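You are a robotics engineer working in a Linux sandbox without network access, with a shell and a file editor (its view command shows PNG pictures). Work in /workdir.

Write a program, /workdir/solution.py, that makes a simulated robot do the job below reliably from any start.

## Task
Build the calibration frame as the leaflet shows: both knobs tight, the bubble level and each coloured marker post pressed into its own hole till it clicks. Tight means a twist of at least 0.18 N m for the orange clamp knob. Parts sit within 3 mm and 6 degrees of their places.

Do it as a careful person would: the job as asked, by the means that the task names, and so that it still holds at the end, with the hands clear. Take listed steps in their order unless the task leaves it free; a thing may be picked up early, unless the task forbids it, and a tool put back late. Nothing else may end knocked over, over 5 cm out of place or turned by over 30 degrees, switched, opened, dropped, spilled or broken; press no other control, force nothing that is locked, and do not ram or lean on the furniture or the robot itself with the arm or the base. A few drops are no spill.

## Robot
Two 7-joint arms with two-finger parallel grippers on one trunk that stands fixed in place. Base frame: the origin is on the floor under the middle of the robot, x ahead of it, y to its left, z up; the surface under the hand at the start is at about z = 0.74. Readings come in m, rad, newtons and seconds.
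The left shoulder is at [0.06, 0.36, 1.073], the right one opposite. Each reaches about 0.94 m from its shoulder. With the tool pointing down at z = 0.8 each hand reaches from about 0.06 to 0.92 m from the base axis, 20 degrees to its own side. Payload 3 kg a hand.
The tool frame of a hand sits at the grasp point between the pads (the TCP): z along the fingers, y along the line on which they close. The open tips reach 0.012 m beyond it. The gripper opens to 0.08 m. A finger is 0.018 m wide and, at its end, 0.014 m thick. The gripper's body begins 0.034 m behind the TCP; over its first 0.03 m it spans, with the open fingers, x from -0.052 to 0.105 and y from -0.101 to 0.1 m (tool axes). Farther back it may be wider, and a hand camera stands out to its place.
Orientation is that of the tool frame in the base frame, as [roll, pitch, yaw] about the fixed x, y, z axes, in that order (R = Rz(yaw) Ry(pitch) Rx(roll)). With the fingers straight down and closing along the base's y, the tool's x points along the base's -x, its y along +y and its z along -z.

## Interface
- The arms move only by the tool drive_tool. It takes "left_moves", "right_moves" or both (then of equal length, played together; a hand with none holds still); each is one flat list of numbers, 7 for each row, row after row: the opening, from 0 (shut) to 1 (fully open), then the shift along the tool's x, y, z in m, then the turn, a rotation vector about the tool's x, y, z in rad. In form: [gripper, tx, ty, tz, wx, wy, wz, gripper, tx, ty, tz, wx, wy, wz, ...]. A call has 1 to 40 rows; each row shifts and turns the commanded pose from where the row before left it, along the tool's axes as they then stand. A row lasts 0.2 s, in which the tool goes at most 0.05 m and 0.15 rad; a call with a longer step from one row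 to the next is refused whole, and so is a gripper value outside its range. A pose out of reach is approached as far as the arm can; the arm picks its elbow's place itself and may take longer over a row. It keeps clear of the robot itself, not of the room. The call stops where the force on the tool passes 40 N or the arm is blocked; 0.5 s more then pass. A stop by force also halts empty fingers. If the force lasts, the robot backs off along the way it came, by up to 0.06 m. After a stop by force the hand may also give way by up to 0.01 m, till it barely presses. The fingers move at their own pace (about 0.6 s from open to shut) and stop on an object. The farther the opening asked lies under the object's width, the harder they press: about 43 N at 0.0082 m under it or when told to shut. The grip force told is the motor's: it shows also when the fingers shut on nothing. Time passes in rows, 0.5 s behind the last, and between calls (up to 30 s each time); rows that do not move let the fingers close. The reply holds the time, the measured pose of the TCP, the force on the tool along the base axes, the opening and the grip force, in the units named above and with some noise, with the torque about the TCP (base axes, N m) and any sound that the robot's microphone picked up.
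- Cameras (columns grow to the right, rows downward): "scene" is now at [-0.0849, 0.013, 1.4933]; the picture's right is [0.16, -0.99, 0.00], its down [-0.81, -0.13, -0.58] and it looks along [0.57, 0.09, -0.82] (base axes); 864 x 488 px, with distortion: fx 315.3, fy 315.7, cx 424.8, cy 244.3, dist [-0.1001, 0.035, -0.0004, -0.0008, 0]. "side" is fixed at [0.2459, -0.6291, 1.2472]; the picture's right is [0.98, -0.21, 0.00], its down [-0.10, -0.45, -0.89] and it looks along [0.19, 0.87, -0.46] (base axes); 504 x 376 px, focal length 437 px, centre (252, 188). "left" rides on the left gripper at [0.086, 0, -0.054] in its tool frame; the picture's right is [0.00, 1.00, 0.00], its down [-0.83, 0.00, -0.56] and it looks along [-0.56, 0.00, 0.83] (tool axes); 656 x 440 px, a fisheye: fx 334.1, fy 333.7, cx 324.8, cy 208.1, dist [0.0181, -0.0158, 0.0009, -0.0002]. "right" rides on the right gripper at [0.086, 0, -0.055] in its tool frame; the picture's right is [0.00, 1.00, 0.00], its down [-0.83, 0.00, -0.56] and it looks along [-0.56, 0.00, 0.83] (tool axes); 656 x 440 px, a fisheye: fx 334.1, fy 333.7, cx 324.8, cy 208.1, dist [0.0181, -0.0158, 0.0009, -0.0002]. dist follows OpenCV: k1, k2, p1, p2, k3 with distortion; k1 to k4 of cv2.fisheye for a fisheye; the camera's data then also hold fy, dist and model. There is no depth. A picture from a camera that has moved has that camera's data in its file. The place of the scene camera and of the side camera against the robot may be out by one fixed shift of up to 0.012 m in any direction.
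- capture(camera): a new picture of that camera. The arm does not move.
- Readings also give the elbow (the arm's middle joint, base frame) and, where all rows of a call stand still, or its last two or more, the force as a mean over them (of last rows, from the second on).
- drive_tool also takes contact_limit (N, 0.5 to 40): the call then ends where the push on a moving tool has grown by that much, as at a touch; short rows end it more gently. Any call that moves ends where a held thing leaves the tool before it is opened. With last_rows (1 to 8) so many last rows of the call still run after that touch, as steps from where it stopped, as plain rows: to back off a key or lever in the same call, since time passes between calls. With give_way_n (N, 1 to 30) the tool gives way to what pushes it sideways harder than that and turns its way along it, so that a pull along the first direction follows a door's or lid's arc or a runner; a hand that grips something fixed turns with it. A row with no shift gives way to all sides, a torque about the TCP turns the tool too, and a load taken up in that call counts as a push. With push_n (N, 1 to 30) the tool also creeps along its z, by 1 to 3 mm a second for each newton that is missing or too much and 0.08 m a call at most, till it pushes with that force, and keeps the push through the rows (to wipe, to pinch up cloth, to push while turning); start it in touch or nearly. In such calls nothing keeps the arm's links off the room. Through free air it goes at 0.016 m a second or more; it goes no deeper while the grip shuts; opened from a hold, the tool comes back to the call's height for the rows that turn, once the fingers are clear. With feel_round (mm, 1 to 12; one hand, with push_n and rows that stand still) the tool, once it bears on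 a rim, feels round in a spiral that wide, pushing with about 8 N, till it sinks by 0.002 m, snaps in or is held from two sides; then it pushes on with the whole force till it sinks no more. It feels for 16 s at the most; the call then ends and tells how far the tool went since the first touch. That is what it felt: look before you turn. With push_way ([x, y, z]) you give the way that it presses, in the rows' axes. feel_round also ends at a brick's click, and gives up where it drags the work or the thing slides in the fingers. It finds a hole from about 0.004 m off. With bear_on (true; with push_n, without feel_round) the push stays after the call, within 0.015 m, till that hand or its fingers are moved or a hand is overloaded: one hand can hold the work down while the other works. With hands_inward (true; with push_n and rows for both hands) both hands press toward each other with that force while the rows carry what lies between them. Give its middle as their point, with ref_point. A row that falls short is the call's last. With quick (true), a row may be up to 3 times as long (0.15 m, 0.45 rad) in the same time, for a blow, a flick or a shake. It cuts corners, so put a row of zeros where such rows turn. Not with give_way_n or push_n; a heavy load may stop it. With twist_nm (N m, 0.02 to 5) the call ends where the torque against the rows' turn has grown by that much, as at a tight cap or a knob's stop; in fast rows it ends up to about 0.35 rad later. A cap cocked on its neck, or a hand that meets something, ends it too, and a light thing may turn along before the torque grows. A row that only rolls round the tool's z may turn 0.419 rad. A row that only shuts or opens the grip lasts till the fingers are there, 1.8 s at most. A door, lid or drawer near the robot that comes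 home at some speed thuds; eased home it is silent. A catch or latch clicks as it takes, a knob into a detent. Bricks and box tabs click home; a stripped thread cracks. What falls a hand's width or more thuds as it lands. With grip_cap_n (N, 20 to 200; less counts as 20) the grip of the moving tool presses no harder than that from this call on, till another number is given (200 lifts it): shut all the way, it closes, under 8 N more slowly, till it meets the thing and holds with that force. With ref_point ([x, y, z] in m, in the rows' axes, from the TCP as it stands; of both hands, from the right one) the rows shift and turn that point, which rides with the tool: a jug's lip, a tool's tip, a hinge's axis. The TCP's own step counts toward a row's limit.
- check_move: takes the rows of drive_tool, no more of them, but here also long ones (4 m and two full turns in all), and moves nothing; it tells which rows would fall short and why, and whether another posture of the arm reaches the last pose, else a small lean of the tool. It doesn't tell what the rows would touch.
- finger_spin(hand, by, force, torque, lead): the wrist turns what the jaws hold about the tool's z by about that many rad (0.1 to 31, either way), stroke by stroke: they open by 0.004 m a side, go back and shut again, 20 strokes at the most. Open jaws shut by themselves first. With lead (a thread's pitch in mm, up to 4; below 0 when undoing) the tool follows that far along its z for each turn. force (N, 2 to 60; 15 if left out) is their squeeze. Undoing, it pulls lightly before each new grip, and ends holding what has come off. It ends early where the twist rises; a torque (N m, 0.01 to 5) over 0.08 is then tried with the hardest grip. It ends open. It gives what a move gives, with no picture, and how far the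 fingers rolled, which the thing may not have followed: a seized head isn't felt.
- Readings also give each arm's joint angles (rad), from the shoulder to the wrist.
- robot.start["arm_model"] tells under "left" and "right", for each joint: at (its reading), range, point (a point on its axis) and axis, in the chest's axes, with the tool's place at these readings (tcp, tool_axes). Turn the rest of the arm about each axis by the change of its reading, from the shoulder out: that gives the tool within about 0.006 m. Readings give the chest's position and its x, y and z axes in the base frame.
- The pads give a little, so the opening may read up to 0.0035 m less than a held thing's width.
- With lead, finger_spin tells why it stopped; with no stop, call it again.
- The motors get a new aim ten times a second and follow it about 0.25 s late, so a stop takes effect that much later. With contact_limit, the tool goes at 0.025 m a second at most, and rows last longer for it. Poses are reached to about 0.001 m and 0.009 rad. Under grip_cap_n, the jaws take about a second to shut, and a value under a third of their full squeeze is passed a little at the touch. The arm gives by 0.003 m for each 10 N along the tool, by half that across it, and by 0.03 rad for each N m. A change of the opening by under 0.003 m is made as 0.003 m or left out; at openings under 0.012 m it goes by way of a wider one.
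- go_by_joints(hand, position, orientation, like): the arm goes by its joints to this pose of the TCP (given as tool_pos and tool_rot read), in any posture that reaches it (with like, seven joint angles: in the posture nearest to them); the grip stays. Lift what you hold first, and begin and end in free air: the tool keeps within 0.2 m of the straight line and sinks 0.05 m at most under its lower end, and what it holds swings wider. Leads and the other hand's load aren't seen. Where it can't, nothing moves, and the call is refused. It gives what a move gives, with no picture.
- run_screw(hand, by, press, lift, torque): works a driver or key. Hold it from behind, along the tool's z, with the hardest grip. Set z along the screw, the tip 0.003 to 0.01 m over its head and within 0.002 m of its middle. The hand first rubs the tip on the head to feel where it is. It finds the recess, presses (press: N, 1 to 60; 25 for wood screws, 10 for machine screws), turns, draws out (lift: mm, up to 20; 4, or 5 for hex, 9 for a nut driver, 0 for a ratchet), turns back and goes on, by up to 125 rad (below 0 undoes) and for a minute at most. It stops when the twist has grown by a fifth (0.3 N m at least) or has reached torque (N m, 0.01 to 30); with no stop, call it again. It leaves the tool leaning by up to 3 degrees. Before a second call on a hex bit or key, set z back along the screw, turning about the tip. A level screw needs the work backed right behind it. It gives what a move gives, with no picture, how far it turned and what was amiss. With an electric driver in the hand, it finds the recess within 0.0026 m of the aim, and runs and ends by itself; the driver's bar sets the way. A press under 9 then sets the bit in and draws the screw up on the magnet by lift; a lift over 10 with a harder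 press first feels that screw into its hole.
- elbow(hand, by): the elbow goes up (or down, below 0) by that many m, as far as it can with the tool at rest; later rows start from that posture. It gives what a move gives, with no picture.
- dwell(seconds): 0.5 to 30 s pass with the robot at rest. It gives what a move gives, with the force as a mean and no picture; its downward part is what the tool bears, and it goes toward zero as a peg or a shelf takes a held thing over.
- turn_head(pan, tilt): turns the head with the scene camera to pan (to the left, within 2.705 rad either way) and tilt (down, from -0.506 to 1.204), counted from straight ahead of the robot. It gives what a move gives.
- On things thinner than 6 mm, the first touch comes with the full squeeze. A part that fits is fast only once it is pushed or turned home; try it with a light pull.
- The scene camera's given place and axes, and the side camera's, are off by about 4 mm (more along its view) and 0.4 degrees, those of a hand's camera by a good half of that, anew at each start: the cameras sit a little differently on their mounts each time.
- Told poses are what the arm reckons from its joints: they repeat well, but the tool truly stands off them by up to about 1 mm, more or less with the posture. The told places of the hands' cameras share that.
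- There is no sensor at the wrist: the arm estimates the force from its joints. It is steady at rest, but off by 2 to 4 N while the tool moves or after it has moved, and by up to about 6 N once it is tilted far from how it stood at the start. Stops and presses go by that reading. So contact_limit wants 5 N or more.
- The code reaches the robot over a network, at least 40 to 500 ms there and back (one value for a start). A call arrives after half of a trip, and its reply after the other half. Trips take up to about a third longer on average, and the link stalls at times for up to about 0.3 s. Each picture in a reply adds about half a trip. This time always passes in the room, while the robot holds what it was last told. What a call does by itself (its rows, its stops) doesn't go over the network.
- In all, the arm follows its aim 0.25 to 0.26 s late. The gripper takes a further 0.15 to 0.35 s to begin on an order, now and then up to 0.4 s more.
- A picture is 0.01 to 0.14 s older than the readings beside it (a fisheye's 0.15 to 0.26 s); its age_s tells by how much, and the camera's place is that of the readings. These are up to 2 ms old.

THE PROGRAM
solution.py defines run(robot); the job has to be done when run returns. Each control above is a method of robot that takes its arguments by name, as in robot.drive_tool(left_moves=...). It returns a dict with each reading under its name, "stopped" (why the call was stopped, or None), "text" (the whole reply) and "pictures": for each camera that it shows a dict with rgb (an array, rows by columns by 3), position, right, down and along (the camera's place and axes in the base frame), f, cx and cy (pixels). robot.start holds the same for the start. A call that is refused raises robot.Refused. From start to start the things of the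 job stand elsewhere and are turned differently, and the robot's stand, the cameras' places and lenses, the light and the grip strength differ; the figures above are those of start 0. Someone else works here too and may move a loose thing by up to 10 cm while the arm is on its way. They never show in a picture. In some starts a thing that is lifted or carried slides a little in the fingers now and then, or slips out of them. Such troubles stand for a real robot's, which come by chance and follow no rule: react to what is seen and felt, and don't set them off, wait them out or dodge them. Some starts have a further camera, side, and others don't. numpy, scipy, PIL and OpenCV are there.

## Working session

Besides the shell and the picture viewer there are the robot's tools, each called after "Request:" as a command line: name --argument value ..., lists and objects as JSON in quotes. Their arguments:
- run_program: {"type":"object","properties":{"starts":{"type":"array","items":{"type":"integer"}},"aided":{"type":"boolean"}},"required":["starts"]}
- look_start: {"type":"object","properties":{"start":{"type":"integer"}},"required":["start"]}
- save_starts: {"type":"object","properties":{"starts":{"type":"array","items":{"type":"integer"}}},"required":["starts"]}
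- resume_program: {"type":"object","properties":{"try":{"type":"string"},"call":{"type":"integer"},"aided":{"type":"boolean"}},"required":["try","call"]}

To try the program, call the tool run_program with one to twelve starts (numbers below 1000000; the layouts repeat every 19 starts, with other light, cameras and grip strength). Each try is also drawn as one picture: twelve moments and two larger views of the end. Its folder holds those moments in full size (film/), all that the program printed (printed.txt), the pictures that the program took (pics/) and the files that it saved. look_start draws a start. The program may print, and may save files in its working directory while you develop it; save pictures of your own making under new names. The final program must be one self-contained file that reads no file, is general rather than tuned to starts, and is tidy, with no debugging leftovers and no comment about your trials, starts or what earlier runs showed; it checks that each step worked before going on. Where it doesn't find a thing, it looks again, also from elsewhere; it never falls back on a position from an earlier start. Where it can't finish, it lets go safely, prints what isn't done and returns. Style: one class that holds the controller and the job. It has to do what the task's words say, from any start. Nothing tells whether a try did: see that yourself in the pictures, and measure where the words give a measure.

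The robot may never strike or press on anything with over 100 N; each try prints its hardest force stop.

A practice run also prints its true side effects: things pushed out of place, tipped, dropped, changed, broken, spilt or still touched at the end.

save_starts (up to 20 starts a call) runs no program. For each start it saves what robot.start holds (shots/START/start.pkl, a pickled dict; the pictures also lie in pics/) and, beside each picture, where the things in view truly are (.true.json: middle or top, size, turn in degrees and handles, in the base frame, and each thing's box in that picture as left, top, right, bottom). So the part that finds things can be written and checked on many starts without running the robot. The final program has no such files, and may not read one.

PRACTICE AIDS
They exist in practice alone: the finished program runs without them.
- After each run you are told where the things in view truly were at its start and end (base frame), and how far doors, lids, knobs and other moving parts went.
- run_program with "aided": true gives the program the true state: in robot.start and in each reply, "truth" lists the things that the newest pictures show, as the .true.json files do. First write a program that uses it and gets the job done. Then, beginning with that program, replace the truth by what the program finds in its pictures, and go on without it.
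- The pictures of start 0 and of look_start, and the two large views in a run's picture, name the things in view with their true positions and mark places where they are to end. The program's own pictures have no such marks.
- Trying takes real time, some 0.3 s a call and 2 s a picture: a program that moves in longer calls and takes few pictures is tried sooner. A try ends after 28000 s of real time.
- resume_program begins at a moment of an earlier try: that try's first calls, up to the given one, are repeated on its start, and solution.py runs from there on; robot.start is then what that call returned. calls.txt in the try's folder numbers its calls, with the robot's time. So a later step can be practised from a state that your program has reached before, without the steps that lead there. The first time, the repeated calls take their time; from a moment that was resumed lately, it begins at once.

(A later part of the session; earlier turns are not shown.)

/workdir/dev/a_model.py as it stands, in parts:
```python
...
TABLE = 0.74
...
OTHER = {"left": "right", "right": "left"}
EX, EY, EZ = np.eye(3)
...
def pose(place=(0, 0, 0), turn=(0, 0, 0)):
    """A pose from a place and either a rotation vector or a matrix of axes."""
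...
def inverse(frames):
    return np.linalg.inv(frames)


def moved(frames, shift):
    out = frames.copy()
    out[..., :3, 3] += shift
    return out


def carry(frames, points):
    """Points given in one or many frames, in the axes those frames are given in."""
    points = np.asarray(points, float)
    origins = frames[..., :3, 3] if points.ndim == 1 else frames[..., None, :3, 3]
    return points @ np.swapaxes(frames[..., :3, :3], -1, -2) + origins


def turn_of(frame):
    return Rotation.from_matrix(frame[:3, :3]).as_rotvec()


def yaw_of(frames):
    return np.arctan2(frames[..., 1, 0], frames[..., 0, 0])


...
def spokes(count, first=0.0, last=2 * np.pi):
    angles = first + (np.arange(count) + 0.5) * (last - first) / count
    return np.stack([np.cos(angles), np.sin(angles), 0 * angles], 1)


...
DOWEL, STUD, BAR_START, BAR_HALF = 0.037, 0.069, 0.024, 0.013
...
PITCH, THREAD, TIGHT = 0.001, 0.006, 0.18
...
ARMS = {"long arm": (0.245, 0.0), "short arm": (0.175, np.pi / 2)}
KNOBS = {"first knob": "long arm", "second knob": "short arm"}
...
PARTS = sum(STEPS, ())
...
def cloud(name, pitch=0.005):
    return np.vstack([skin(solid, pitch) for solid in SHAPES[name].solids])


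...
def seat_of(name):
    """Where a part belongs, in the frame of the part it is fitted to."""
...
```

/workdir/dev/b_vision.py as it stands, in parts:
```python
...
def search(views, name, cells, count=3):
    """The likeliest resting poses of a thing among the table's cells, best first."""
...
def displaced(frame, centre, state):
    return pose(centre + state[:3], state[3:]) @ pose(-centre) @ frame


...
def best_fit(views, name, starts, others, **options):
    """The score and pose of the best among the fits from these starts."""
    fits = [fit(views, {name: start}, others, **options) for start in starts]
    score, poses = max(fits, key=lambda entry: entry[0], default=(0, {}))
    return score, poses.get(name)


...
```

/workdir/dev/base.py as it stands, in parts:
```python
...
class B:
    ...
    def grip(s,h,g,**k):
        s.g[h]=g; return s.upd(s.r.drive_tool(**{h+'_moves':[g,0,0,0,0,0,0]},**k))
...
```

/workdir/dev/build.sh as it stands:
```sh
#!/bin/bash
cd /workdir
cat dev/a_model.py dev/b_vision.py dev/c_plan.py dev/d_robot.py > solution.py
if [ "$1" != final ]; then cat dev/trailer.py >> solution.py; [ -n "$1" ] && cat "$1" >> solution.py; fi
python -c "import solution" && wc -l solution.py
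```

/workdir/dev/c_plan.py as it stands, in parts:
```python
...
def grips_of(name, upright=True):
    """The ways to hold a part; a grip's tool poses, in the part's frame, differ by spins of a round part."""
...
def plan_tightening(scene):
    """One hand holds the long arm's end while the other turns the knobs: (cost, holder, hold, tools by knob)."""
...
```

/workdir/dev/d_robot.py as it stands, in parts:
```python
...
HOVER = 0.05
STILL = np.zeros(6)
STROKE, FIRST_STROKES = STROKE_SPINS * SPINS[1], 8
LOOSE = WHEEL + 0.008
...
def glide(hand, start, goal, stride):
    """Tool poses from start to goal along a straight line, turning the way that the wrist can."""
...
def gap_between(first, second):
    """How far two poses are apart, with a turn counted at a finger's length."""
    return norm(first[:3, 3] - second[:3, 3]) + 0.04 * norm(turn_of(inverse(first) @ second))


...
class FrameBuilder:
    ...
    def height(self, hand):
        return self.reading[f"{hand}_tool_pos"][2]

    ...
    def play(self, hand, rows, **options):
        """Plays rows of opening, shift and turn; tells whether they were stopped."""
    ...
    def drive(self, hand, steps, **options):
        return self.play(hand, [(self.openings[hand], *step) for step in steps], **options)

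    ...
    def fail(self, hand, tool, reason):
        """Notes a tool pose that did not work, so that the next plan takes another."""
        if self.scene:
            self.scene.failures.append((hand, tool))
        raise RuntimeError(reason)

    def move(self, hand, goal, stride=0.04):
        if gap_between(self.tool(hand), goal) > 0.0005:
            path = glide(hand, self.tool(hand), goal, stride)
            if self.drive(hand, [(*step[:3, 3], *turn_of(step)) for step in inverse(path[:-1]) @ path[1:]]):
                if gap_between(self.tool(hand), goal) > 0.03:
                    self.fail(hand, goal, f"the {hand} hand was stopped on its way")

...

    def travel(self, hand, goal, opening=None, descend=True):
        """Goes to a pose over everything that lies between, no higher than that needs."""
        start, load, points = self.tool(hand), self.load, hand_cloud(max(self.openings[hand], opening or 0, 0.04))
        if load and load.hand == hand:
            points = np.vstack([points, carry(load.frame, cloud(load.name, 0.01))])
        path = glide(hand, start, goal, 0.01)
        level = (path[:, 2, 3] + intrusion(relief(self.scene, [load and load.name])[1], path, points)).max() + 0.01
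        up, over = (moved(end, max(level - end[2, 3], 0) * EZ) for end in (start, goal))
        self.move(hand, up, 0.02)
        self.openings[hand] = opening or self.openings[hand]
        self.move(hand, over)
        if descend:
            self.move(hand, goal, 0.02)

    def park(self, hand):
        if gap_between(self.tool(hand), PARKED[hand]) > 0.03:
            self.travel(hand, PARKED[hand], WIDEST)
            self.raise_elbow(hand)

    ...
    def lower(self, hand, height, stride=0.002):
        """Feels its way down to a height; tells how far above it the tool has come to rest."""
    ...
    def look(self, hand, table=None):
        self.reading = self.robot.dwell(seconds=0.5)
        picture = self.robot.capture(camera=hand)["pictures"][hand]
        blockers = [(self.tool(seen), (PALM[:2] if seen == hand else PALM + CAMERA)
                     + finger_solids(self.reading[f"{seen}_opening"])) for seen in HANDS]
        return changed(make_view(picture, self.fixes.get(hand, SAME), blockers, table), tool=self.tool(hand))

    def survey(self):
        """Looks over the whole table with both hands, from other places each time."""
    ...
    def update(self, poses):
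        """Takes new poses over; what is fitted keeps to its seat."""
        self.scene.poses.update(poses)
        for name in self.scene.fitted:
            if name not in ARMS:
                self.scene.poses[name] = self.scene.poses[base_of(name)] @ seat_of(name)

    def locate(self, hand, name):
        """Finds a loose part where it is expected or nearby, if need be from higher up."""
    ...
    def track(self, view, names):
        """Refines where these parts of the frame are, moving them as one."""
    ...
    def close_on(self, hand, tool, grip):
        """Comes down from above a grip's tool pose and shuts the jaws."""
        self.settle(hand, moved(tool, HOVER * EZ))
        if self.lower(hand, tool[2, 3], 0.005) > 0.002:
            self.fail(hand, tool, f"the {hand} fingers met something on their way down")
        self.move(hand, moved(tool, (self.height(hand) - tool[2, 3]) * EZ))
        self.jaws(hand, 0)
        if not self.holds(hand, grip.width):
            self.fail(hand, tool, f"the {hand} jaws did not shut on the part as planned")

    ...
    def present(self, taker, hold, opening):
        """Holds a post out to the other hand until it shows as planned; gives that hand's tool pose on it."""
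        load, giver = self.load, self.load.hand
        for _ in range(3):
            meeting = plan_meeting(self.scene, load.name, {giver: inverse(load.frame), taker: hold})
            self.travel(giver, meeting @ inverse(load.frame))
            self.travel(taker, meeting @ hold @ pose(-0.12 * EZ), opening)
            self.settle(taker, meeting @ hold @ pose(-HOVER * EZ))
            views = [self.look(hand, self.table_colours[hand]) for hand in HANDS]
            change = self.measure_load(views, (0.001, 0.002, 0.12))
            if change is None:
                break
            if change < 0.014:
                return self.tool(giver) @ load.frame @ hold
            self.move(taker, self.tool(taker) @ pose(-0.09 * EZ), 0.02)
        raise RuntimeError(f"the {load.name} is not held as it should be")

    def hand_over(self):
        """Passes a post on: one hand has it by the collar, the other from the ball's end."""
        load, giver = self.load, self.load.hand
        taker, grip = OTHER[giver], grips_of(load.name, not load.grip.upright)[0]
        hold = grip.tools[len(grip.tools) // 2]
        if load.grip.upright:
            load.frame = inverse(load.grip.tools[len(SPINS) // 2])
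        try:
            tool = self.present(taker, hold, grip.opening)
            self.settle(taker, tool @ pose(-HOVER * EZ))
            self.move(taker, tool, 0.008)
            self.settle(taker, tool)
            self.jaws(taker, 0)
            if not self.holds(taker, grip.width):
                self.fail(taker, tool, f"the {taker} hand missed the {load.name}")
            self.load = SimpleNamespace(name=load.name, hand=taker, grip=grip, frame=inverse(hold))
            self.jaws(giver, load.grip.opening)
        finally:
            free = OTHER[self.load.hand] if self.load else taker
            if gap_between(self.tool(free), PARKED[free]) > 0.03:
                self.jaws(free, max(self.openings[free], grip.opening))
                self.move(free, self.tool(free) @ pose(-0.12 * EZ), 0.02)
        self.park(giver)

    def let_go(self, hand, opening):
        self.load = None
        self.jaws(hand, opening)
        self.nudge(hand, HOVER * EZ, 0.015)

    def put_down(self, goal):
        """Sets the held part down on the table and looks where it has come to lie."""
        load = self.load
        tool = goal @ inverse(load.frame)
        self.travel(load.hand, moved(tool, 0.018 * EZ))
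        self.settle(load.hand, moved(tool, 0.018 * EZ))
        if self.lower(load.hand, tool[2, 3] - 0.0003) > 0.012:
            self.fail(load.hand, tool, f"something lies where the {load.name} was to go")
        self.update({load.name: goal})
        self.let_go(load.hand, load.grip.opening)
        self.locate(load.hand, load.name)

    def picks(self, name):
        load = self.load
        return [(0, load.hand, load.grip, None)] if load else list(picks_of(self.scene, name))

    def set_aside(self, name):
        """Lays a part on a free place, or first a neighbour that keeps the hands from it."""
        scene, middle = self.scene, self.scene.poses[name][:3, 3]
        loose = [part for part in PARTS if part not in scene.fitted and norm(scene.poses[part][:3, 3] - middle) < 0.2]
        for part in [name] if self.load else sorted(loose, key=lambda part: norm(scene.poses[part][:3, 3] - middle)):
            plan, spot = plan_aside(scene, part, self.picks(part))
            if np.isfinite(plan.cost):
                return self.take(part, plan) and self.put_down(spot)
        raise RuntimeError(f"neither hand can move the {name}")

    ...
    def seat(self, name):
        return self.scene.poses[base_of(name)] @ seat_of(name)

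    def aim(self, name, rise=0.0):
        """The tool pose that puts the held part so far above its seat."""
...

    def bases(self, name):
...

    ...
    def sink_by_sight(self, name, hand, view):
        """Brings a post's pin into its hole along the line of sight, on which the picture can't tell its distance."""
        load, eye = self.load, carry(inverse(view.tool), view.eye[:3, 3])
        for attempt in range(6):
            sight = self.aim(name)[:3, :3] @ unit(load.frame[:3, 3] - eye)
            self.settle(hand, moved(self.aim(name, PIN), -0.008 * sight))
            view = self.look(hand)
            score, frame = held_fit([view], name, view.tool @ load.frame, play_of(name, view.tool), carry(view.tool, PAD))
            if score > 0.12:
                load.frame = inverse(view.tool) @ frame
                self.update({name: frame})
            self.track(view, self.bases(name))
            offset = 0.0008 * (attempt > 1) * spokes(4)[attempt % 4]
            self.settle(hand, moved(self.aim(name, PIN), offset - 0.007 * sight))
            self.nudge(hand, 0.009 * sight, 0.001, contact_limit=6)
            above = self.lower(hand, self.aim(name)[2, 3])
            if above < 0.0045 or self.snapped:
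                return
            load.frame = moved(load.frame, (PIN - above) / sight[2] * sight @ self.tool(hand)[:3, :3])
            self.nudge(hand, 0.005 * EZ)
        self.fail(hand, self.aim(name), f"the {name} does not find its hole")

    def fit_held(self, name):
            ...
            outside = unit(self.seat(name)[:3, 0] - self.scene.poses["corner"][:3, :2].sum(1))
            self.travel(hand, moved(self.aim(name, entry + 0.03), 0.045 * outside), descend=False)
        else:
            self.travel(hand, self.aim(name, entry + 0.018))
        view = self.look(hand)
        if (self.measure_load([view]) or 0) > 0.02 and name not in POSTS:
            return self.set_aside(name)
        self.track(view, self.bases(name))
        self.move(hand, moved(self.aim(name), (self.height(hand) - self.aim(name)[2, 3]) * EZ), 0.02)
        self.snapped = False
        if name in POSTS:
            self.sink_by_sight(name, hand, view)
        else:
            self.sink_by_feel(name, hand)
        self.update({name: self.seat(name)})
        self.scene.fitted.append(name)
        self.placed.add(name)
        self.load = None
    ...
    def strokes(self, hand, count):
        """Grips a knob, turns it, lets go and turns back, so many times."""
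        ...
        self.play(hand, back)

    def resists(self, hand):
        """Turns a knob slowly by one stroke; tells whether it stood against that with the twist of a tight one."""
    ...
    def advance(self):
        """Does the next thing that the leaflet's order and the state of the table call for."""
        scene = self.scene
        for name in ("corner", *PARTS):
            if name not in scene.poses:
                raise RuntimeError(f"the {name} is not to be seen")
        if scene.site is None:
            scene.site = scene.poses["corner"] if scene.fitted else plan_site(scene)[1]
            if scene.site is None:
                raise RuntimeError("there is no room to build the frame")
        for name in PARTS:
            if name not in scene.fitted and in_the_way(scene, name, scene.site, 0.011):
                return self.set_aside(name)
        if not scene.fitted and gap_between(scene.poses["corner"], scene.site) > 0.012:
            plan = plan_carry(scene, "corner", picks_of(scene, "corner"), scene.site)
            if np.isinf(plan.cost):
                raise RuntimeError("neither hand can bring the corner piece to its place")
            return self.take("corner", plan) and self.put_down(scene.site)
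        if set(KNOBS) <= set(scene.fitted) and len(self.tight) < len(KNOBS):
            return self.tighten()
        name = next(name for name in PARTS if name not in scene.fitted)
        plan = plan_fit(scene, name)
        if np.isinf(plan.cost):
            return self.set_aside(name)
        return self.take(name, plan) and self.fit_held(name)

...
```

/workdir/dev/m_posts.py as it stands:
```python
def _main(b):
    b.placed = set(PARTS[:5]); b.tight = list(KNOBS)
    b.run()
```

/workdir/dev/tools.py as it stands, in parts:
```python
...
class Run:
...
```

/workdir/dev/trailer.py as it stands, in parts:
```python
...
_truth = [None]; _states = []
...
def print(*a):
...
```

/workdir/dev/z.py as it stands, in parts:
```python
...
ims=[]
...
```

```bash
cd /workdir; python - <<'EOF'
p='dev/d_robot.py'; s=open(p).read()
def rep(a,b,n=1):
    global s
    assert s.count(a)==n,(a,s.count(a)); s=s.replace(a,b)
a=s.index("    def move(self"); b=s.index("    def travel")
s=s[:a]+'''    def move(self, hand, goal, stride=0.04, **options):
        if gap_between(self.tool(hand), goal) > 0.0005:
            path = glide(hand, self.tool(hand), goal, stride)
            steps = [(*step[:3, 3], *turn_of(step)) for step in inverse(path[:-1]) @ path[1:]]
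            if self.drive(hand, steps, **options):
                self.fail(hand, goal, f"the {hand} hand was stopped on its way")

    def creep(self, hand, goal):
        """Goes slowly among the things, and gives up at a touch."""
        self.move(hand, goal, 0.02, contact_limit=12)

    def settle(self, hand, goal):
        """Goes to a pose close by and corrects what is left over."""
        for _ in range(3):
            self.creep(hand, goal)
        if gap_between(self.tool(hand), goal) > 0.004:
            self.fail(hand, goal, f"the {hand} hand falls short of its aim")

'''+s[b:]
rep('''        if descend:
            self.move(hand, goal, 0.02)''','''        if descend:
            self.creep(hand, goal)''')
rep("        self.move(hand, moved(tool, (self.height(hand) - tool[2, 3]) * EZ))\n","        self.creep(hand, moved(tool, (self.height(hand) - tool[2, 3]) * EZ))\n")
rep('''            self.move(taker, self.tool(taker) @ pose(-0.09 * EZ), 0.02)
''','''            self.move(taker, self.tool(taker) @ pose(-0.09 * EZ), 0.02)
            self.park(taker)
''')
rep('''            self.move(taker, tool, 0.008)
''','')
a=s.index("    def put_down"); b=s.index("    def picks")
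s=s[:a]+'''    def put_down(self, spot, plan):
        """Sets the held part down on the table and looks where it has come to lie."""
        load, tool = self.load, spot @ plan.place
        sag = max(TABLE - carry(tool @ load.frame, cloud(load.name))[:, 2].min(), 0)
        self.travel(load.hand, moved(tool, (sag + 0.018) * EZ))
        self.settle(load.hand, moved(tool, (sag + 0.018) * EZ))
        if self.lower(load.hand, tool[2, 3] - 0.0003) > sag + 0.012:
            self.fail(load.hand, tool, f"something lies where the {load.name} was to go")
        self.update({load.name: spot})
        self.let_go(load.hand, load.grip.opening)
        self.locate(load.hand, load.name)

'''+s[b:]
rep("self.put_down(spot)","self.put_down(spot, plan)")
rep("self.put_down(scene.site)","self.put_down(scene.site, plan)")
rep("        self.move(hand, moved(self.aim(name), (self.height(hand) - self.aim(name)[2, 3]) * EZ), 0.02)\n","        self.creep(hand, moved(self.aim(name), (self.height(hand) - self.aim(name)[2, 3]) * EZ))\n")
open(p,'w').write(s)
EOF
dev/build.sh dev/m_posts.py
```

```text
1807 solution.py
```

Request:
resume_program --try "026_start2" --call 319 --aided true

```text
start 2: the program ran to its end; ended at 1119 s after 357 calls; force stops 0; side effects: none; picture: runs/028_start2/film.png
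truly, at the start (base frame, m): steel corner piece middle [0.632, 0.019, 0.758], turned -174.0 degrees; long frame arm middle [0.672, 0.282, 0.753], turned 60.0 degrees; short frame arm middle [0.505, 0.021, 0.753], turned 100.0 degrees; orange clamp knob middle [0.524, 0.234, 0.746], turned 82.0 degrees; orange clamp knob middle [0.786, 0.149, 0.746], turned -162.0 degrees; bubble level middle [0.834, -0.157, 0.75], turned 131.0 degrees; yellow marker post middle [0.583, -0.136, 0.748], turned 20.0 degrees; red marker post middle [0.597, -0.28, 0.791], turned 180.0 degrees; green marker post middle [0.573, -0.38, 0.748], turned -121.0 degrees; blue marker post middle [0.693, -0.28, 0.797], turned -180.0 degrees; white marker post middle [0.741, -0.28, 0.785], turned -180.0 degrees; white spacer middle [0.545, -0.575, 0.753], turned -90.0 degrees; calibration frame leaflet middle [0.942, 0.106, 0.873], turned -89.0 degrees; battery pack middle [0.635, -0.6, 0.751], turned -90.0 degrees; white spacer middle [0.545, -0.63, 0.753], turned -90.0 degrees; motor board middle [0.725, -0.6, 0.749], turned -90.0 degrees
truly, at the end (base frame, m): steel corner piece middle [0.592, -0.017, 0.759], turned 118.0 degrees; long frame arm middle [0.569, 0.087, 0.753], turned 120.0 degrees; short frame arm middle [0.546, -0.077, 0.753], turned -151.0 degrees; orange clamp knob middle [0.601, 0.031, 0.772], turned 37.0 degrees; orange clamp knob middle [0.573, -0.062, 0.772], turned 133.0 degrees; bubble level middle [0.634, -0.03, 0.764], turned 176.0 degrees; yellow marker post middle [0.549, 0.123, 0.791], turned -74.0 degrees; red marker post middle [0.495, -0.106, 0.803], turned 178.0 degrees; green marker post middle [0.53, -0.086, 0.785], turned -99.0 degrees; blue marker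 post middle [0.522, 0.169, 0.809], turned -135.0 degrees; white marker post middle [0.573, 0.079, 0.797], turned -136.0 degrees; white spacer middle [0.545, -0.575, 0.753], turned -90.0 degrees; white spacer middle [0.545, -0.63, 0.753], turned -90.0 degrees
calls 357 pics 48 sim 1119 real 430 cpu 54 asides 0
```

```bash
cd /workdir; cut -c1-150 runs/028_start2/log.txt | grep -v "fit p"; python dev/z.py 028_start2 $(grep -o "pin p[0-9]*" runs/028_start2/log.txt | cut -c6-) | cut -c1-150
```

```text
0 640s survey()
38 696s take(green post,plan(0.3 right left w0.0146))
44   lower(right,0.7536,0.0050) -> -0.0008  z=12.8 F=[0.1, 1.4, 1.9] o=28.8 g=0.1
45  close_on(right,<[568.9, -394.2, 753.6] y-108 t0>,.) -> None  z=13.0 F=[0.2, 1.3, 1.9] o=14.0 g=20.9
46 737s  hand_over()
      held p11 green post 0.49 [-2.8, -0.5, -1.6] [0.0, 2.9, 0.0]
58   measure_load(.,.) -> 0.0056 
71 776s fit_held(green post)
      held p13 green post 0.81 [-1.3, 0.4, 2.9] [-0.0, -4.4, -0.0]
75  measure_load(.) -> 0.0088 
      pin p14 green post 0.85 [1.3, 0.2, -0.4] at [-3.7, 0.6, 54.4] tilt 1.6 4
86  lower(left,0.8112) -> 0.0076  z=78.8 F=[0.2, -1.1, -0.4] o=17.5 g=21.4
      pin p15 green post 0.77 [1.3, -0.2, 0.6] at [-0.9, 0.4, 53.1] tilt 1.3 5
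96  lower(left,0.8099) -> 0.0004  z=70.3 F=[1.0, -0.7, 2.3] o=17.7 g=21.0
   ! 104 ['heard: snap']
105  press(left,24) -> None  z=67.2 F=[1.9, 0.6, 3.4] o=17.5 g=21.1
107 810s  confirm(green post,left)
109 811s take(red post,plan(0.0 right right w0.008))
118   lower(right,0.8113,0.0050) -> 0.0003  z=71.6 F=[-0.4, 1.6, 2.1] o=33.5 g=0.1
119  close_on(right,<[596.6, -282.2, 811.3] y-120 t0>,.) -> None  z=71.5 F=[-0.4, 1.3, 2.0] o=7.5 g=21.5
120 830s fit_held(red post)
      held p18 red post 0.52 [0.1, -0.4, -0.0] [0.3, 0.2, 0.0]
125  measure_load(.) -> 0.0011 
      pin p19 red post 0.43 [0.1, -0.2, -0.1] at [0.4, -0.9, 65.9] tilt 0.2 1
136  lower(right,0.8227) -> 0.0106  z=93.3 F=[-1.1, 0.3, 3.8] o=7.5 g=20.8
      pin p20 red post 0.52 [-0.2, -0.0, 0.2] at [-0.5, -1.0, 67.2] tilt 0.5 0
147  lower(right,0.8240) -> 0.0093  z=93.3 F=[-0.6, -0.2, 4.0] o=7.5 g=21.1
      pin p21 red post 0.58 [-0.0, -0.1, 0.3] at [-0.4, -1.1, 67.3] tilt 0.5 1
159  lower(right,0.8241) -> 0.0006  z=84.7 F=[1.4, 1.8, 4.7] o=7.5 g=21.2
   ! 163 ['heard: snap']
164  press(right,24) -> None  z=83.5 F=[0.5, 2.1, 4.5] o=7.5 g=21.1
166 874s  confirm(red post,right)
168 875s take(yellow post,plan(2.1 right left w0.0146))
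177   lower(right,0.7536,0.0050) -> 0.0003  z=13.9 F=[0.2, 1.9, 2.6] o=28.5 g=0.0
179  close_on(right,<[603.6, -130.3, 753.6] y20 t0>,.) -> None  z=13.7 F=[0.4, 0.9, 2.2] o=14.0 g=21.1
180 894s  hand_over()
      held p24 yellow post 0.42 [-1.8, -0.5, -1.6] [0.0, 2.2, -0.0]
192   measure_load(.,.) -> 0.0043 
205 934s fit_held(yellow post)
      held p26 yellow post 0.53 [-0.1, 0.8, -0.0] [0.3, 0.0, -0.0]
209  measure_load(.) -> 0.0008 
      pin p27 yellow post 0.44 [0.1, 0.3, -0.1] at [0.0, 0.8, 42.8] tilt 0.4 2
220  lower(left,0.7997) -> 0.0095  z=69.2 F=[-0.4, -0.9, 0.5] o=7.5 g=20.8
      pin p28 yellow post 0.39 [0.0, -0.1, -0.2] at [0.1, 0.8, 42.7] tilt 0.3 2
232  lower(left,0.7995) -> 0.0008  z=60.3 F=[-1.2, 1.5, 7.1] o=7.5 g=21.1
   ! 234 ['heard: snap']
235  press(left,24) -> None  z=59.3 F=[-2.2, 4.2, 8.3] o=7.5 g=21.1
237 966s  confirm(yellow post,left)
239 967s take(blue post,plan(0.6 right right w0.008))
250   lower(right,0.8241,0.0050) -> -0.0005  z=83.6 F=[-0.4, 1.6, 2.1] o=33.5 g=0.0
252  close_on(right,<[691.8, -281.5, 824.1] y-135 t0>,.) -> None  z=83.7 F=[-0.5, 2.2, 2.2] o=7.5 g=20.9
253 987s fit_held(blue post)
      held p31 blue post 0.55 [0.3, 0.1, 0.6] [-0.0, 0.2, -0.0]
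258  measure_load(.) -> 0.0009 
      pin p32 blue post 0.48 [-0.2, -0.5, 0.6] at [0.3, -0.4, 80.1] tilt 0.3 0
270  lower(right,0.8363) -> 0.0006  z=96.9 F=[0.9, 1.4, 7.0] o=7.5 g=20.6
   ! 274 ['heard: snap']
275  press(right,24) -> None  z=95.4 F=[3.1, 1.4, 7.1] o=7.5 g=20.5
277 1016s  confirm(blue post,right)
279 1017s take(white post,plan(0.3 right right w0.008))
288   lower(right,0.7993,0.0050) -> 0.0002  z=59.5 F=[-0.3, 1.0, 3.4] o=33.5 g=0.1
290  close_on(right,<[739.8, -281.8, 799.3] y-135 t0>,.) -> None  z=59.8 F=[0.2, 1.3, 3.5] o=7.5 g=20.4
291 1032s fit_held(white post)
      held p35 white post 0.16 [0.2, 0.0, 0.2] [0.0, 0.1, -0.0]
296  measure_load(.) -> None 
      pin p36 white post 0.13 [0.3, 0.1, 0.3] at [0.3, 0.1, 54.3] tilt 0.5 0
308  lower(right,0.8104) -> 0.0024  z=72.8 F=[-1.9, 0.3, 6.0] o=7.5 g=20.7
   ! 312 ['heard: snap']
313  press(right,24) -> None  z=71.4 F=[-2.8, 0.2, 8.7] o=7.5 g=20.7
315 1058s  confirm(white post,right)
317 1059s free_hands()
320 1063s survey()
14 green post fit mid [530.9 -82.8 801.5] tilt 1.6 truth [0.53, -0.081, 0.803] 4 tool [530.4 -82.3 827. ] [0.02 1.  ]
15 green post fit mid [530.9 -81.4 801.3] tilt 1.3 truth [0.531, -0.081, 0.801] 5 tool [530.5 -82.3 825.4] [0.02 1.  ]
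19 red post fit mid [ 493.6 -111.   819.4] tilt 0.2 truth [0.494, -0.108, 0.818] 1 tool [ 493.2 -110.7  838.8] [-0.52 -0.85]
20 red post fit mid [ 492.3 -111.1  819.6] tilt 0.5 truth [0.493, -0.109, 0.82] 0 tool [ 491.6 -111.5  840.3] [-0.52 -0.86]
21 red post fit mid [ 492.5 -111.3  819.1] tilt 0.5 truth [0.493, -0.11, 0.819] 1 tool [ 492.2 -111.8  839.9] [-0.52 -0.85]
27 yellow post fit mid [547.8 126.2 807.1] tilt 0.4 truth [0.547, 0.127, 0.806] 2 tool [546.7 126.  814.9] [-0.25  0.97]
28 yellow post fit mid [546.6 125.9 807.5] tilt 0.3 truth [0.546, 0.126, 0.807] 2 tool [545.5 125.8 815.2] [-0.24  0.97]
32 blue post fit mid [522.1 163.3 825.2] tilt 0.3 truth [0.522, 0.165, 0.826] 0 tool [521.8 163.3 852.3] [-0.01 -1.  ]
36 white post fit mid [572.9  73.  812.7] tilt 0.5 truth [0.573, 0.076, 0.812] 0 tool [572.8  73.2 826.5] [-0.01 -1.  ]
```

View /workdir/pics/v.png

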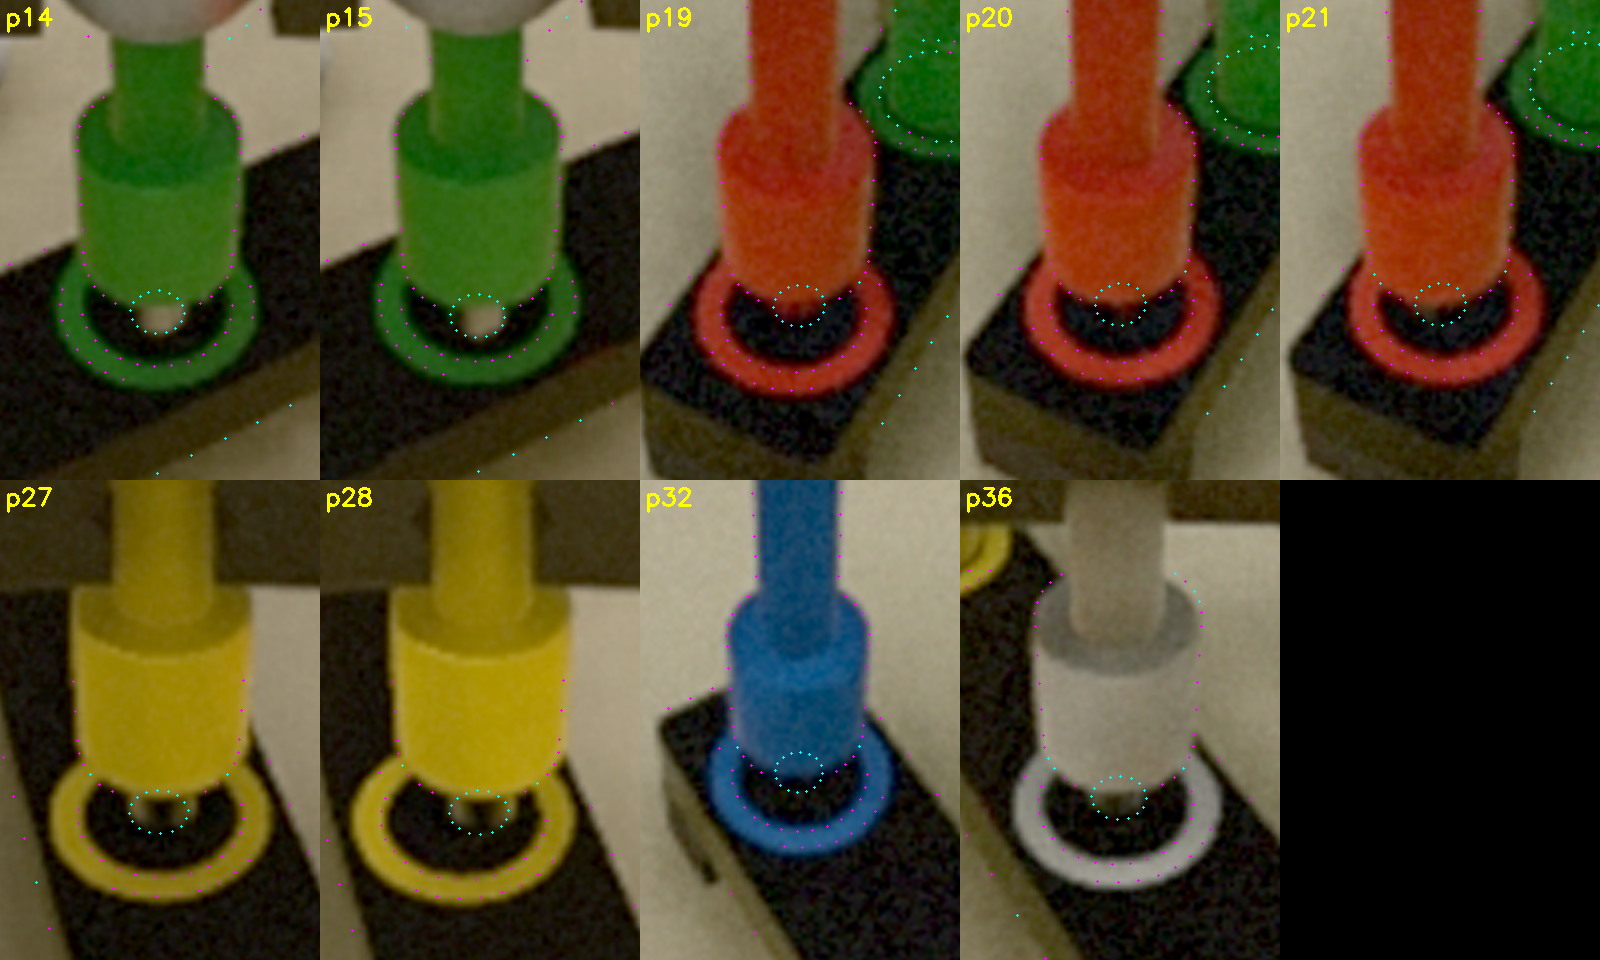

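```bash
cd /workdir; cat dev/t12.py; cat > dev/t24.py <<'EOF'
exec(open('/workdir/dev/tools.py').read())
# arms against the corner in the last survey of each run, by sight and by truth
for d in sorted(glob.glob('/workdir/runs/%s_start*/data.pkl'%sys.argv[1])):
    r=Run(d.split('/')[-2]); P=r.scene['poses']; out=d.split('/')[-2]
    if 'corner' not in P or not all(a in r.scene['fitted'] for a in ARMS): continue
    for arm in ARMS:
        D=inverse(P['corner']@seat_of(arm))@P[arm]; m=np.array([(ARMS[arm][0]+BAR_START)/2,0,0])
        out+=' | %s yaw %.1f mid %s stud %s'%(arm,np.degrees(yaw_of(D)),((carry(D,m)-m)*1000).round(1)[:2],((carry(D,0.053*EX)-0.053*EX)*1000).round(1)[:2])
    tr={}
    for p in r.pics[-10:]:
        for x in p[4] or []: tr[x['name']]=x
    if tr: out+=' | truth %s'%[int((tr[k]['yaw']-tr['steel corner piece']['yaw']-o+180)%360-180) for k,o in (('long frame arm',0),('short frame arm',90))]
    print(out)
EOF
python dev/t24.py 026; python dev/t24.py 028
```

```text
exec(open('/workdir/dev/tools.py').read())
for s in (1,2,4,5):
    r=Run('022_start%d'%s); seen=set()
    for e in r.events:
        n=e[0][0]
        if len(e[1])==3 and n not in seen:
            seen.add(n); v=r.view(n); P=e[2]|e[5][1]; out={}
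            for name in e[1]:
                sc,T=best_fit([v],name,[P[name]],P); out[name]=(sc,T)
            c=out['corner'][1]
            print(s,n,'corner %.2f'%out['corner'][0],*['%s %.2f d=%.2f %s'%(a[:5],out[a][0],np.degrees(wrap(yaw_of(out[a][1])-yaw_of(c)-ARMS[a][1])),(1000*carry(inverse(c@seat_of(a))@out[a][1],(0.053,0,0))-(53,0,0)).round(1)[:2]) for a in ARMS])
        name=list(e[1])[0]
        if (name in KNOBS or name=='level') and 'centre' in e[4] and (n,0) not in seen:
            seen.add((n,0)); v=r.view(n); sc,P=fit([v],e[1],e[2],*e[3],**e[4]); print('      ',name,n,'%.2f'%sc,(1000*(P[name]-e[1][name])[:3,3]).round(1))
026_start0 | long arm yaw 1.3 mid [-0.7  2. ] stud [-0.7  0.1] | short arm yaw 0.7 mid [-0.4  0.9] stud [-0.4  0.3] | truth [2, 1]
026_start10 | long arm yaw 1.2 mid [-2.1  2. ] stud [-2.1  0.3] | short arm yaw 0.8 mid [-0.8  1.3] stud [-0.8  0.6] | truth [1, 1]
026_start11 | long arm yaw 1.2 mid [0.1 1.9] stud [0.1 0.2] | short arm yaw 1.8 mid [-0.5  1.5] stud [-0.4 -0. ] | truth [2, 2]
026_start3 | long arm yaw 1.5 mid [-1.   2.1] stud [-0.9 -0.1] | short arm yaw 1.1 mid [-0.2  1.5] stud [-0.2  0.6] | truth [1, 1]
026_start6 | long arm yaw 0.2 mid [ 0. -0.] stud [ 0.  -0.4] | short arm yaw 0.3 mid [-1.6  0.4] stud [-1.6  0.2] | truth [1, 1]
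026_start7 | long arm yaw 0.1 mid [0.4 0.6] stud [0.4 0.5] | short arm yaw 0.6 mid [-0.1  0.5] stud [-0.1 -0. ] | truth [0, 0]
026_start9 | long arm yaw -0.7 mid [-0.5 -1.5] stud [-0.5 -0.5] | short arm yaw -0.3 mid [-0.8  0. ] stud [-0.8  0.3] | truth [-1, -1]
028_start2 | long arm yaw 1.7 mid [-0.5  2.2] stud [-0.5 -0.1] | short arm yaw 0.6 mid [-1.4  1.3] stud [-1.4  0.8] | truth [2, 1]
```

```bash
cd /workdir; cat > dev/t25.py <<'EOF'
exec(open('/workdir/dev/tools.py').read())
import re
for d in sorted(glob.glob('/workdir/runs/%s_start*/data.pkl'%sys.argv[1])):
    r=Run(d.split('/')[-2]); out=[]; label={}; cur=''
    for l in open(r.dir+'/log.txt'):
        m=re.search(r's +(take|fit_held|confirm|tighten|survey)\(([a-z]{0,3})',l)
        if m: cur=m[1][:3]+':'+m[2]
        m=re.search(r' p(\d+) ',l)
        if m: label[int(m[1])]=cur
    last=None
    for n,p in enumerate(r.pics):
        tr={x['name']:x for x in p[4] or []}
        if all(k in tr for k in ('steel corner piece','long frame arm','short frame arm')):
            a=[int((tr[k]['yaw']-tr['steel corner piece']['yaw']-o+180)%360-180) for k,o in (('long frame arm',0),('short frame arm',90))]
            if max(map(abs,a))<6 and (a,tr['steel corner piece']['yaw'])!=last: out.append('%s %s c%d'%(label.get(n,'sur'),a,tr['steel corner piece']['yaw']))
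            last=(a,tr['steel corner piece']['yaw'])
    print(d.split('/')[-2],' | '.join(out))
EOF
python dev/t25.py 026; python - <<'EOF'
import json,glob
print(open(glob.glob('/workdir/shots/0/pics/*scene.true.json')[0]).read()[:1500])
EOF
ls runs/028_start2
```

```text
026_start0 fit:sho [0, 1] c105 | con:sho [0, 0] c105 | con:fir [2, 2] c103 | con:sec [2, 1] c103 | con:lev [1, 0] c104 | con:blu [2, 1] c103
026_start10 fit:sho [-1, -1] c120 | con:fir [-1, 0] c120 | con:sec [-1, -1] c120 | con:fir [1, 2] c118 | con:sec [1, 1] c118 | con:lev [2, 1] c117 | con:whi [1, 1] c117
026_start11 fit:sho [-1, -1] c-119 | con:sho [-1, 0] c-119 | con:fir [0, 1] c-120 | con:fir [1, 1] c-121 | con:sec [1, 2] c-121 | con:lev [1, 1] c-120 | con:yel [2, 2] c-121
026_start2 fit:sho [-1, 0] c120 | con:fir [0, 0] c120 | con:fir [2, 1] c118
026_start3 fit:sho [0, 0] c105 | con:fir [2, 2] c103 | con:sec [2, 1] c103 | con:whi [1, 1] c103
026_start5 fit:sho [1, 1] c-60 | con:sho [1, 0] c-60
026_start6 fit:sho [0, 0] c-75 | con:fir [1, 1] c-76 | con:sec [1, 0] c-76 | con:lev [1, 1] c-76 | con:red [1, 0] c-76 | con:yel [1, 1] c-76
026_start7 fit:sho [0, -1] c-60 | con:sho [0, 0] c-60 | con:fir [1, 1] c-61 | con:sec [1, 0] c-61 | con:sec [0, 0] c-61 | con:lev [1, 0] c-61 | con:gre [0, 0] c-61
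026_start9 fit:sho [0, -1] c120 | con:sho [0, 0] c120 | con:sec [-1, 0] c120 | tig: [0, 0] c120 | con:fir [-1, 0] c120 | con:sec [-1, -1] c120
{"time_s": 0.0, "things": [{"name": "steel corner piece", "centre": [0.472, 0.091, 0.758], "size": [0.111, 0.111, 0.037], "yaw": -19.0, "tilt": 0, "foot_top_z": [0.74, 0.777], "box": [404, 222, 455, 257]}, {"name": "long frame arm", "centre": [0.497, 0.421, 0.753], "size": [0.221, 0.026, 0.026], "yaw": -169.0, "tilt": 0, "foot_top_z": [0.74, 0.766], "box": [315, 186, 335, 245]}, {"name": "short frame arm", "centre": [0.581, 0.203, 0.753], "size": [0.151, 0.026, 0.026], "yaw": 93.0, "tilt": 0, "foot_top_z": [0.74, 0.766], "box": [376, 195, 424, 208]}, {"name": "orange clamp knob", "centre": [0.638, -0.062, 0.746], "size": [0.028, 0.028, 0.013], "yaw": -18.0, "tilt": 0, "foot_top_z": [0.74, 0.753], "box": [481, 196, 489, 204]}, {"name": "orange clamp knob", "centre": [0.433, 0.245, 0.746], "size": [0.028, 0.028, 0.013], "yaw": 123.0, "tilt": 0, "foot_top_z": [0.74, 0.753], "box": [371, 234, 381, 243]}, {"name": "bubble level", "centre": [0.559, -0.128, 0.75], "size": [0.026, 0.026, 0.02], "yaw": 56.0, "tilt": 0, "foot_top_z": [0.74, 0.76], "box": [501, 216, 510, 226]}, {"name": "yellow marker post", "centre": [0.47, -0.094, 0.748], "size": [0.019, 0.019, 0.07], "yaw": -140.0, "tilt": 88, "foot_top_z": [0.738, 0.759], "box": [484, 234, 501, 252]}, {"name": "red marker post", "centre": [0.447, -0.18, 0.791], "size": [0.019, 0.019, 0.093], "yaw": 180.0, "tilt": 0, "foot_top_z": [0.744, 0.837], "box": [521, 233, 534, 255]}, {"name": "green marker post", "centre": [0.333, -0.087, 0.
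calls.txt
data.pkl
film
film.png
log.txt
pics
printed.txt
solution.py
states.pkl
```

```bash
cd /workdir; python - <<'EOF'
p='dev/d_robot.py'; s=open(p).read()
def rep(a,b,n=1):
    global s
    assert s.count(a)==n,(a,s.count(a)); s=s.replace(a,b)
rep("        for attempt in range(6):\n            sight","        for attempt in range(10):\n            sight")
rep("offset = 0.0008 * (attempt > 1) * spokes(4)[attempt % 4]","offset = 0.0004 * np.sqrt(attempt) * spokes(13)[5 * attempt % 13]")
open(p,'w').write(s)
EOF
cat > dev/m_play.py <<'EOF'
def _main(b):
    b.placed = set(PARTS[:5]); b.tight = list(KNOBS)
    b.survey()
    cost, holder, hold, tools = plan_tightening(b.scene); grip = grips_of("first knob")[0]; turner = OTHER[holder]
    def tell(word):
        v = b.look(turner); tr = {x["name"]: x for x in _truth[0]}
        P = {n: best_fit([v], n, [b.scene.poses[n]], b.scene.poses)[1] for n in ("corner", *ARMS)}
        print(word, [(tr[k]["yaw"], tr[k]["centre"][:2]) for k in ("steel corner piece", "long frame arm", "short frame arm") if k in tr], [round(float(np.degrees(yaw_of(P[n]))), 1) for n in P], b.reading[holder + "_ft_force"])
    b.travel(holder, moved(b.scene.poses["long arm"] @ hold, HOVER * EZ), grip.opening)
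    b.track(b.look(holder), b.bases("level"))
    b.close_on(holder, b.scene.poses["long arm"] @ hold, grips_of("long arm")[0])
    b.travel(turner, moved(b.seat("first knob") @ tools["first knob"], 0.07 * EZ), 0.08)
    tell("start")
    pivot = carry(b.scene.poses["long arm"], 0.053 * EX)
    for a in (-1.5, -1.5, -1.5, 1.5, 1.5):
        b.move(holder, displaced(b.tool(holder), pivot, np.r_[0, 0, 0, 0, 0, np.radians(a)]))
        tell("turn %s" % a)
EOF
dev/build.sh dev/m_play.py
```

```text
1821 solution.py
```

Request:
resume_program --try "026_start2" --call 319 --aided true

```text
start 2: the program ran to its end; ended at 759 s after 68 calls; force stops 0; side effects: cf long is still touched; picture: runs/029_start2/film.png
truly, at the start (base frame, m): steel corner piece middle [0.632, 0.019, 0.758], turned -174.0 degrees; long frame arm middle [0.672, 0.282, 0.753], turned 60.0 degrees; short frame arm middle [0.505, 0.021, 0.753], turned 100.0 degrees; orange clamp knob middle [0.524, 0.234, 0.746], turned 82.0 degrees; orange clamp knob middle [0.786, 0.149, 0.746], turned -162.0 degrees; bubble level middle [0.834, -0.157, 0.75], turned 131.0 degrees; yellow marker post middle [0.583, -0.136, 0.748], turned 20.0 degrees; red marker post middle [0.597, -0.28, 0.791], turned 180.0 degrees; green marker post middle [0.573, -0.38, 0.748], turned -121.0 degrees; blue marker post middle [0.693, -0.28, 0.797], turned -180.0 degrees; white marker post middle [0.741, -0.28, 0.785], turned -180.0 degrees; white spacer middle [0.545, -0.575, 0.753], turned -90.0 degrees; calibration frame leaflet middle [0.942, 0.106, 0.873], turned -89.0 degrees; battery pack middle [0.635, -0.6, 0.751], turned -90.0 degrees; white spacer middle [0.545, -0.63, 0.753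], turned -90.0 degrees; motor board middle [0.725, -0.6, 0.749], turned -90.0 degrees
truly, at the end (base frame, m): steel corner piece middle [0.593, -0.017, 0.759], turned 117.0 degrees; long frame arm middle [0.571, 0.089, 0.753], turned 118.0 degrees; short frame arm middle [0.545, -0.076, 0.753], turned -152.0 degrees; orange clamp knob middle [0.603, 0.031, 0.772], turned 35.0 degrees; orange clamp knob middle [0.572, -0.061, 0.772], turned 132.0 degrees; bubble level middle [0.634, -0.03, 0.764], turned 175.0 degrees; yellow marker post middle [0.583, -0.136, 0.748], turned 20.0 degrees; red marker post middle [0.597, -0.28, 0.791], turned 180.0 degrees; green marker post middle [0.573, -0.38, 0.748], turned -121.0 degrees; blue marker post middle [0.693, -0.28, 0.797], turned -180.0 degrees; white marker post middle [0.741, -0.28, 0.785], turned -180.0 degrees; calibration frame leaflet middle [0.942, 0.106, 0.873], turned -89.0 degrees
start [(118.0, [0.592, -0.017]), (120.0, [0.568, 0.087]), (-151.0, [0.546, -0.077])] [117.8, 119.5, -151.2] [2.4, 0.3, 0.5]
turn -1.5 [(117.0, [0.593, -0.016]), (119.0, [0.571, 0.089]), (-152.0, [0.546, -0.076])] [116.7, 118.4, -152.3] [1.5, -0.2, 0.4]
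turn -1.5 [(116.0, [0.593, -0.015]), (117.0, [0.573, 0.09]), (-153.0, [0.545, -0.074])] [115.6, 117.2, -153.4] [-0.4, 0.9, -0.5]
turn -1.5 [(114.0, [0.594, -0.015]), (116.0, [0.576, 0.091]), (-155.0, [0.544, -0.072])] [114.3, 116.0, -154.7] [3.2, 0.5, -0.5]
turn 1.5 [(116.0, [0.593, -0.016]), (117.0, [0.574, 0.09]), (-153.0, [0.545, -0.074])] [115.4, 117.1, -153.6] [1.4, -0.1, 0.0]
turn 1.5 [(117.0, [0.593, -0.017]), (118.0, [0.571, 0.089]), (-152.0, [0.545, -0.076])] [116.4, 118.1, -152.6] [4.7, -0.5, -0.4]
calls 68 pics 17 sim 759 real 154 cpu 35 asides 0
```

```bash
cd /workdir; grep -n "tighten" -A14 runs/026_start3/log.txt | cut -c1-150 | head -32; cat > dev/m_knob.py <<'EOF'
SINK = 0.004
def _strokes(self, hand, count):
    step = np.array([0, 0, PITCH / (2 * np.pi), 0, 0, 1]) * STROKE / 3
    push = np.array([0, 0, SINK, 0, 0, 0])
    forth, back = [(0, *STILL), (0, *push)] + [(0, *step)] * 3, [(0, *-push), (LOOSE, *STILL)] + [(LOOSE, *-step)] * 3
    self.play(hand, (forth + back) * (count - 1) + forth, grip_cap_n=45)
    r = self.reading; self.play(hand, back); return r
def _main(b):
    b.placed = set(PARTS[:4])
    b.survey()
    cost, holder, hold, tools = plan_tightening(b.scene); grip = grips_of("first knob")[0]; turner = OTHER[holder]
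    def tell(*word):
        b.robot.capture(camera=turner); tr = _truth[0]
        print(*word, [(x["name"][:5], x["yaw"], x["centre"][2]) for x in tr if "knob" in x["name"] or "frame arm" in x["name"] or "corner" in x["name"]])
    b.travel(holder, moved(b.scene.poses["long arm"] @ hold, HOVER * EZ), grip.opening)
    b.track(b.look(holder), b.bases("level"))
    b.close_on(holder, b.scene.poses["long arm"] @ hold, grips_of("long arm")[0])
    knob = "first knob"
    b.travel(turner, moved(b.seat(knob) @ tools[knob], HOVER * EZ), grip.opening)
    b.track(b.look(turner), b.bases(knob))
    b.close_on(turner, b.seat(knob) @ tools[knob], grip)
    tell("start")
    n = 8
    for k in range(3):
        b.strokes(turner, 5); s = b.resists(turner); n += 6
        tell(n, s)
    _strokes(b, turner, 4); n += 4
    for k in range(11):
        r = _strokes(b, turner, 1); n += 1
        tell(n, r[turner + "_ft_force"][2], r[turner + "_ft_torque"][2])
    print([b.resists(turner) for _ in range(3)])
EOF
dev/build.sh dev/m_knob.py
```

```text
65:188 303s tighten()
66-      fit p26 corner+long a+short  0.60 [0.2, 0.2, 0.1] [-0.1, 0.1, 0.1]
67-      fit p26 corner+long a+short  0.60 [-5.0, -2.8, 0.1] [-0.1, 0.1, 0.1]
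68-      fit p26 corner+long a+short  0.60 [0.2, -5.7, 0.1] [-0.1, 0.1, 0.1]
69-      fit p26 corner+long a+short  0.60 [5.4, -2.8, 0.1] [-0.1, 0.1, 0.1]
70-      fit p26 corner+long a+short  0.60 [5.4, 3.1, 0.1] [-0.1, 0.1, 0.1]
71-      fit p26 corner+long a+short  0.60 [0.2, 6.1, 0.1] [-0.1, 0.1, 0.1]
72-      fit p26 corner+long a+short  0.60 [-4.9, 3.1, 0.1] [-0.1, 0.1, 0.1]
73-197   lower(left,0.7704,0.0050) -> -0.0002  z=30.2 F=[0.7, -0.1, 0.3] o=40.9 g=0.1
74-199  close_on(left,<[651.2, 252.9, 770.4] y105 t25>,.) -> None  z=30.4 F=[1.6, -0.7, 0.7] o=25.8 g=34.0
75-      fit p27 corner+long a+short  0.71 [0.1, -0.1, -0.3] [-0.0, -0.0, -0.1]
76-207   lower(right,0.7804,0.0050) -> -0.0010  z=39.4 F=[1.3, 0.0, 0.2] o=40.9 g=0.1
77-209  close_on(right,<[693.6, 96.0, 780.4] y-75 t0>,.) -> None  z=39.6 F=[-0.3, -0.5, 0.0] o=26.3 g=34.4
78-  tw 1 1 1
79-236 432s  confirm(first knob,right)
1835 solution.py
```

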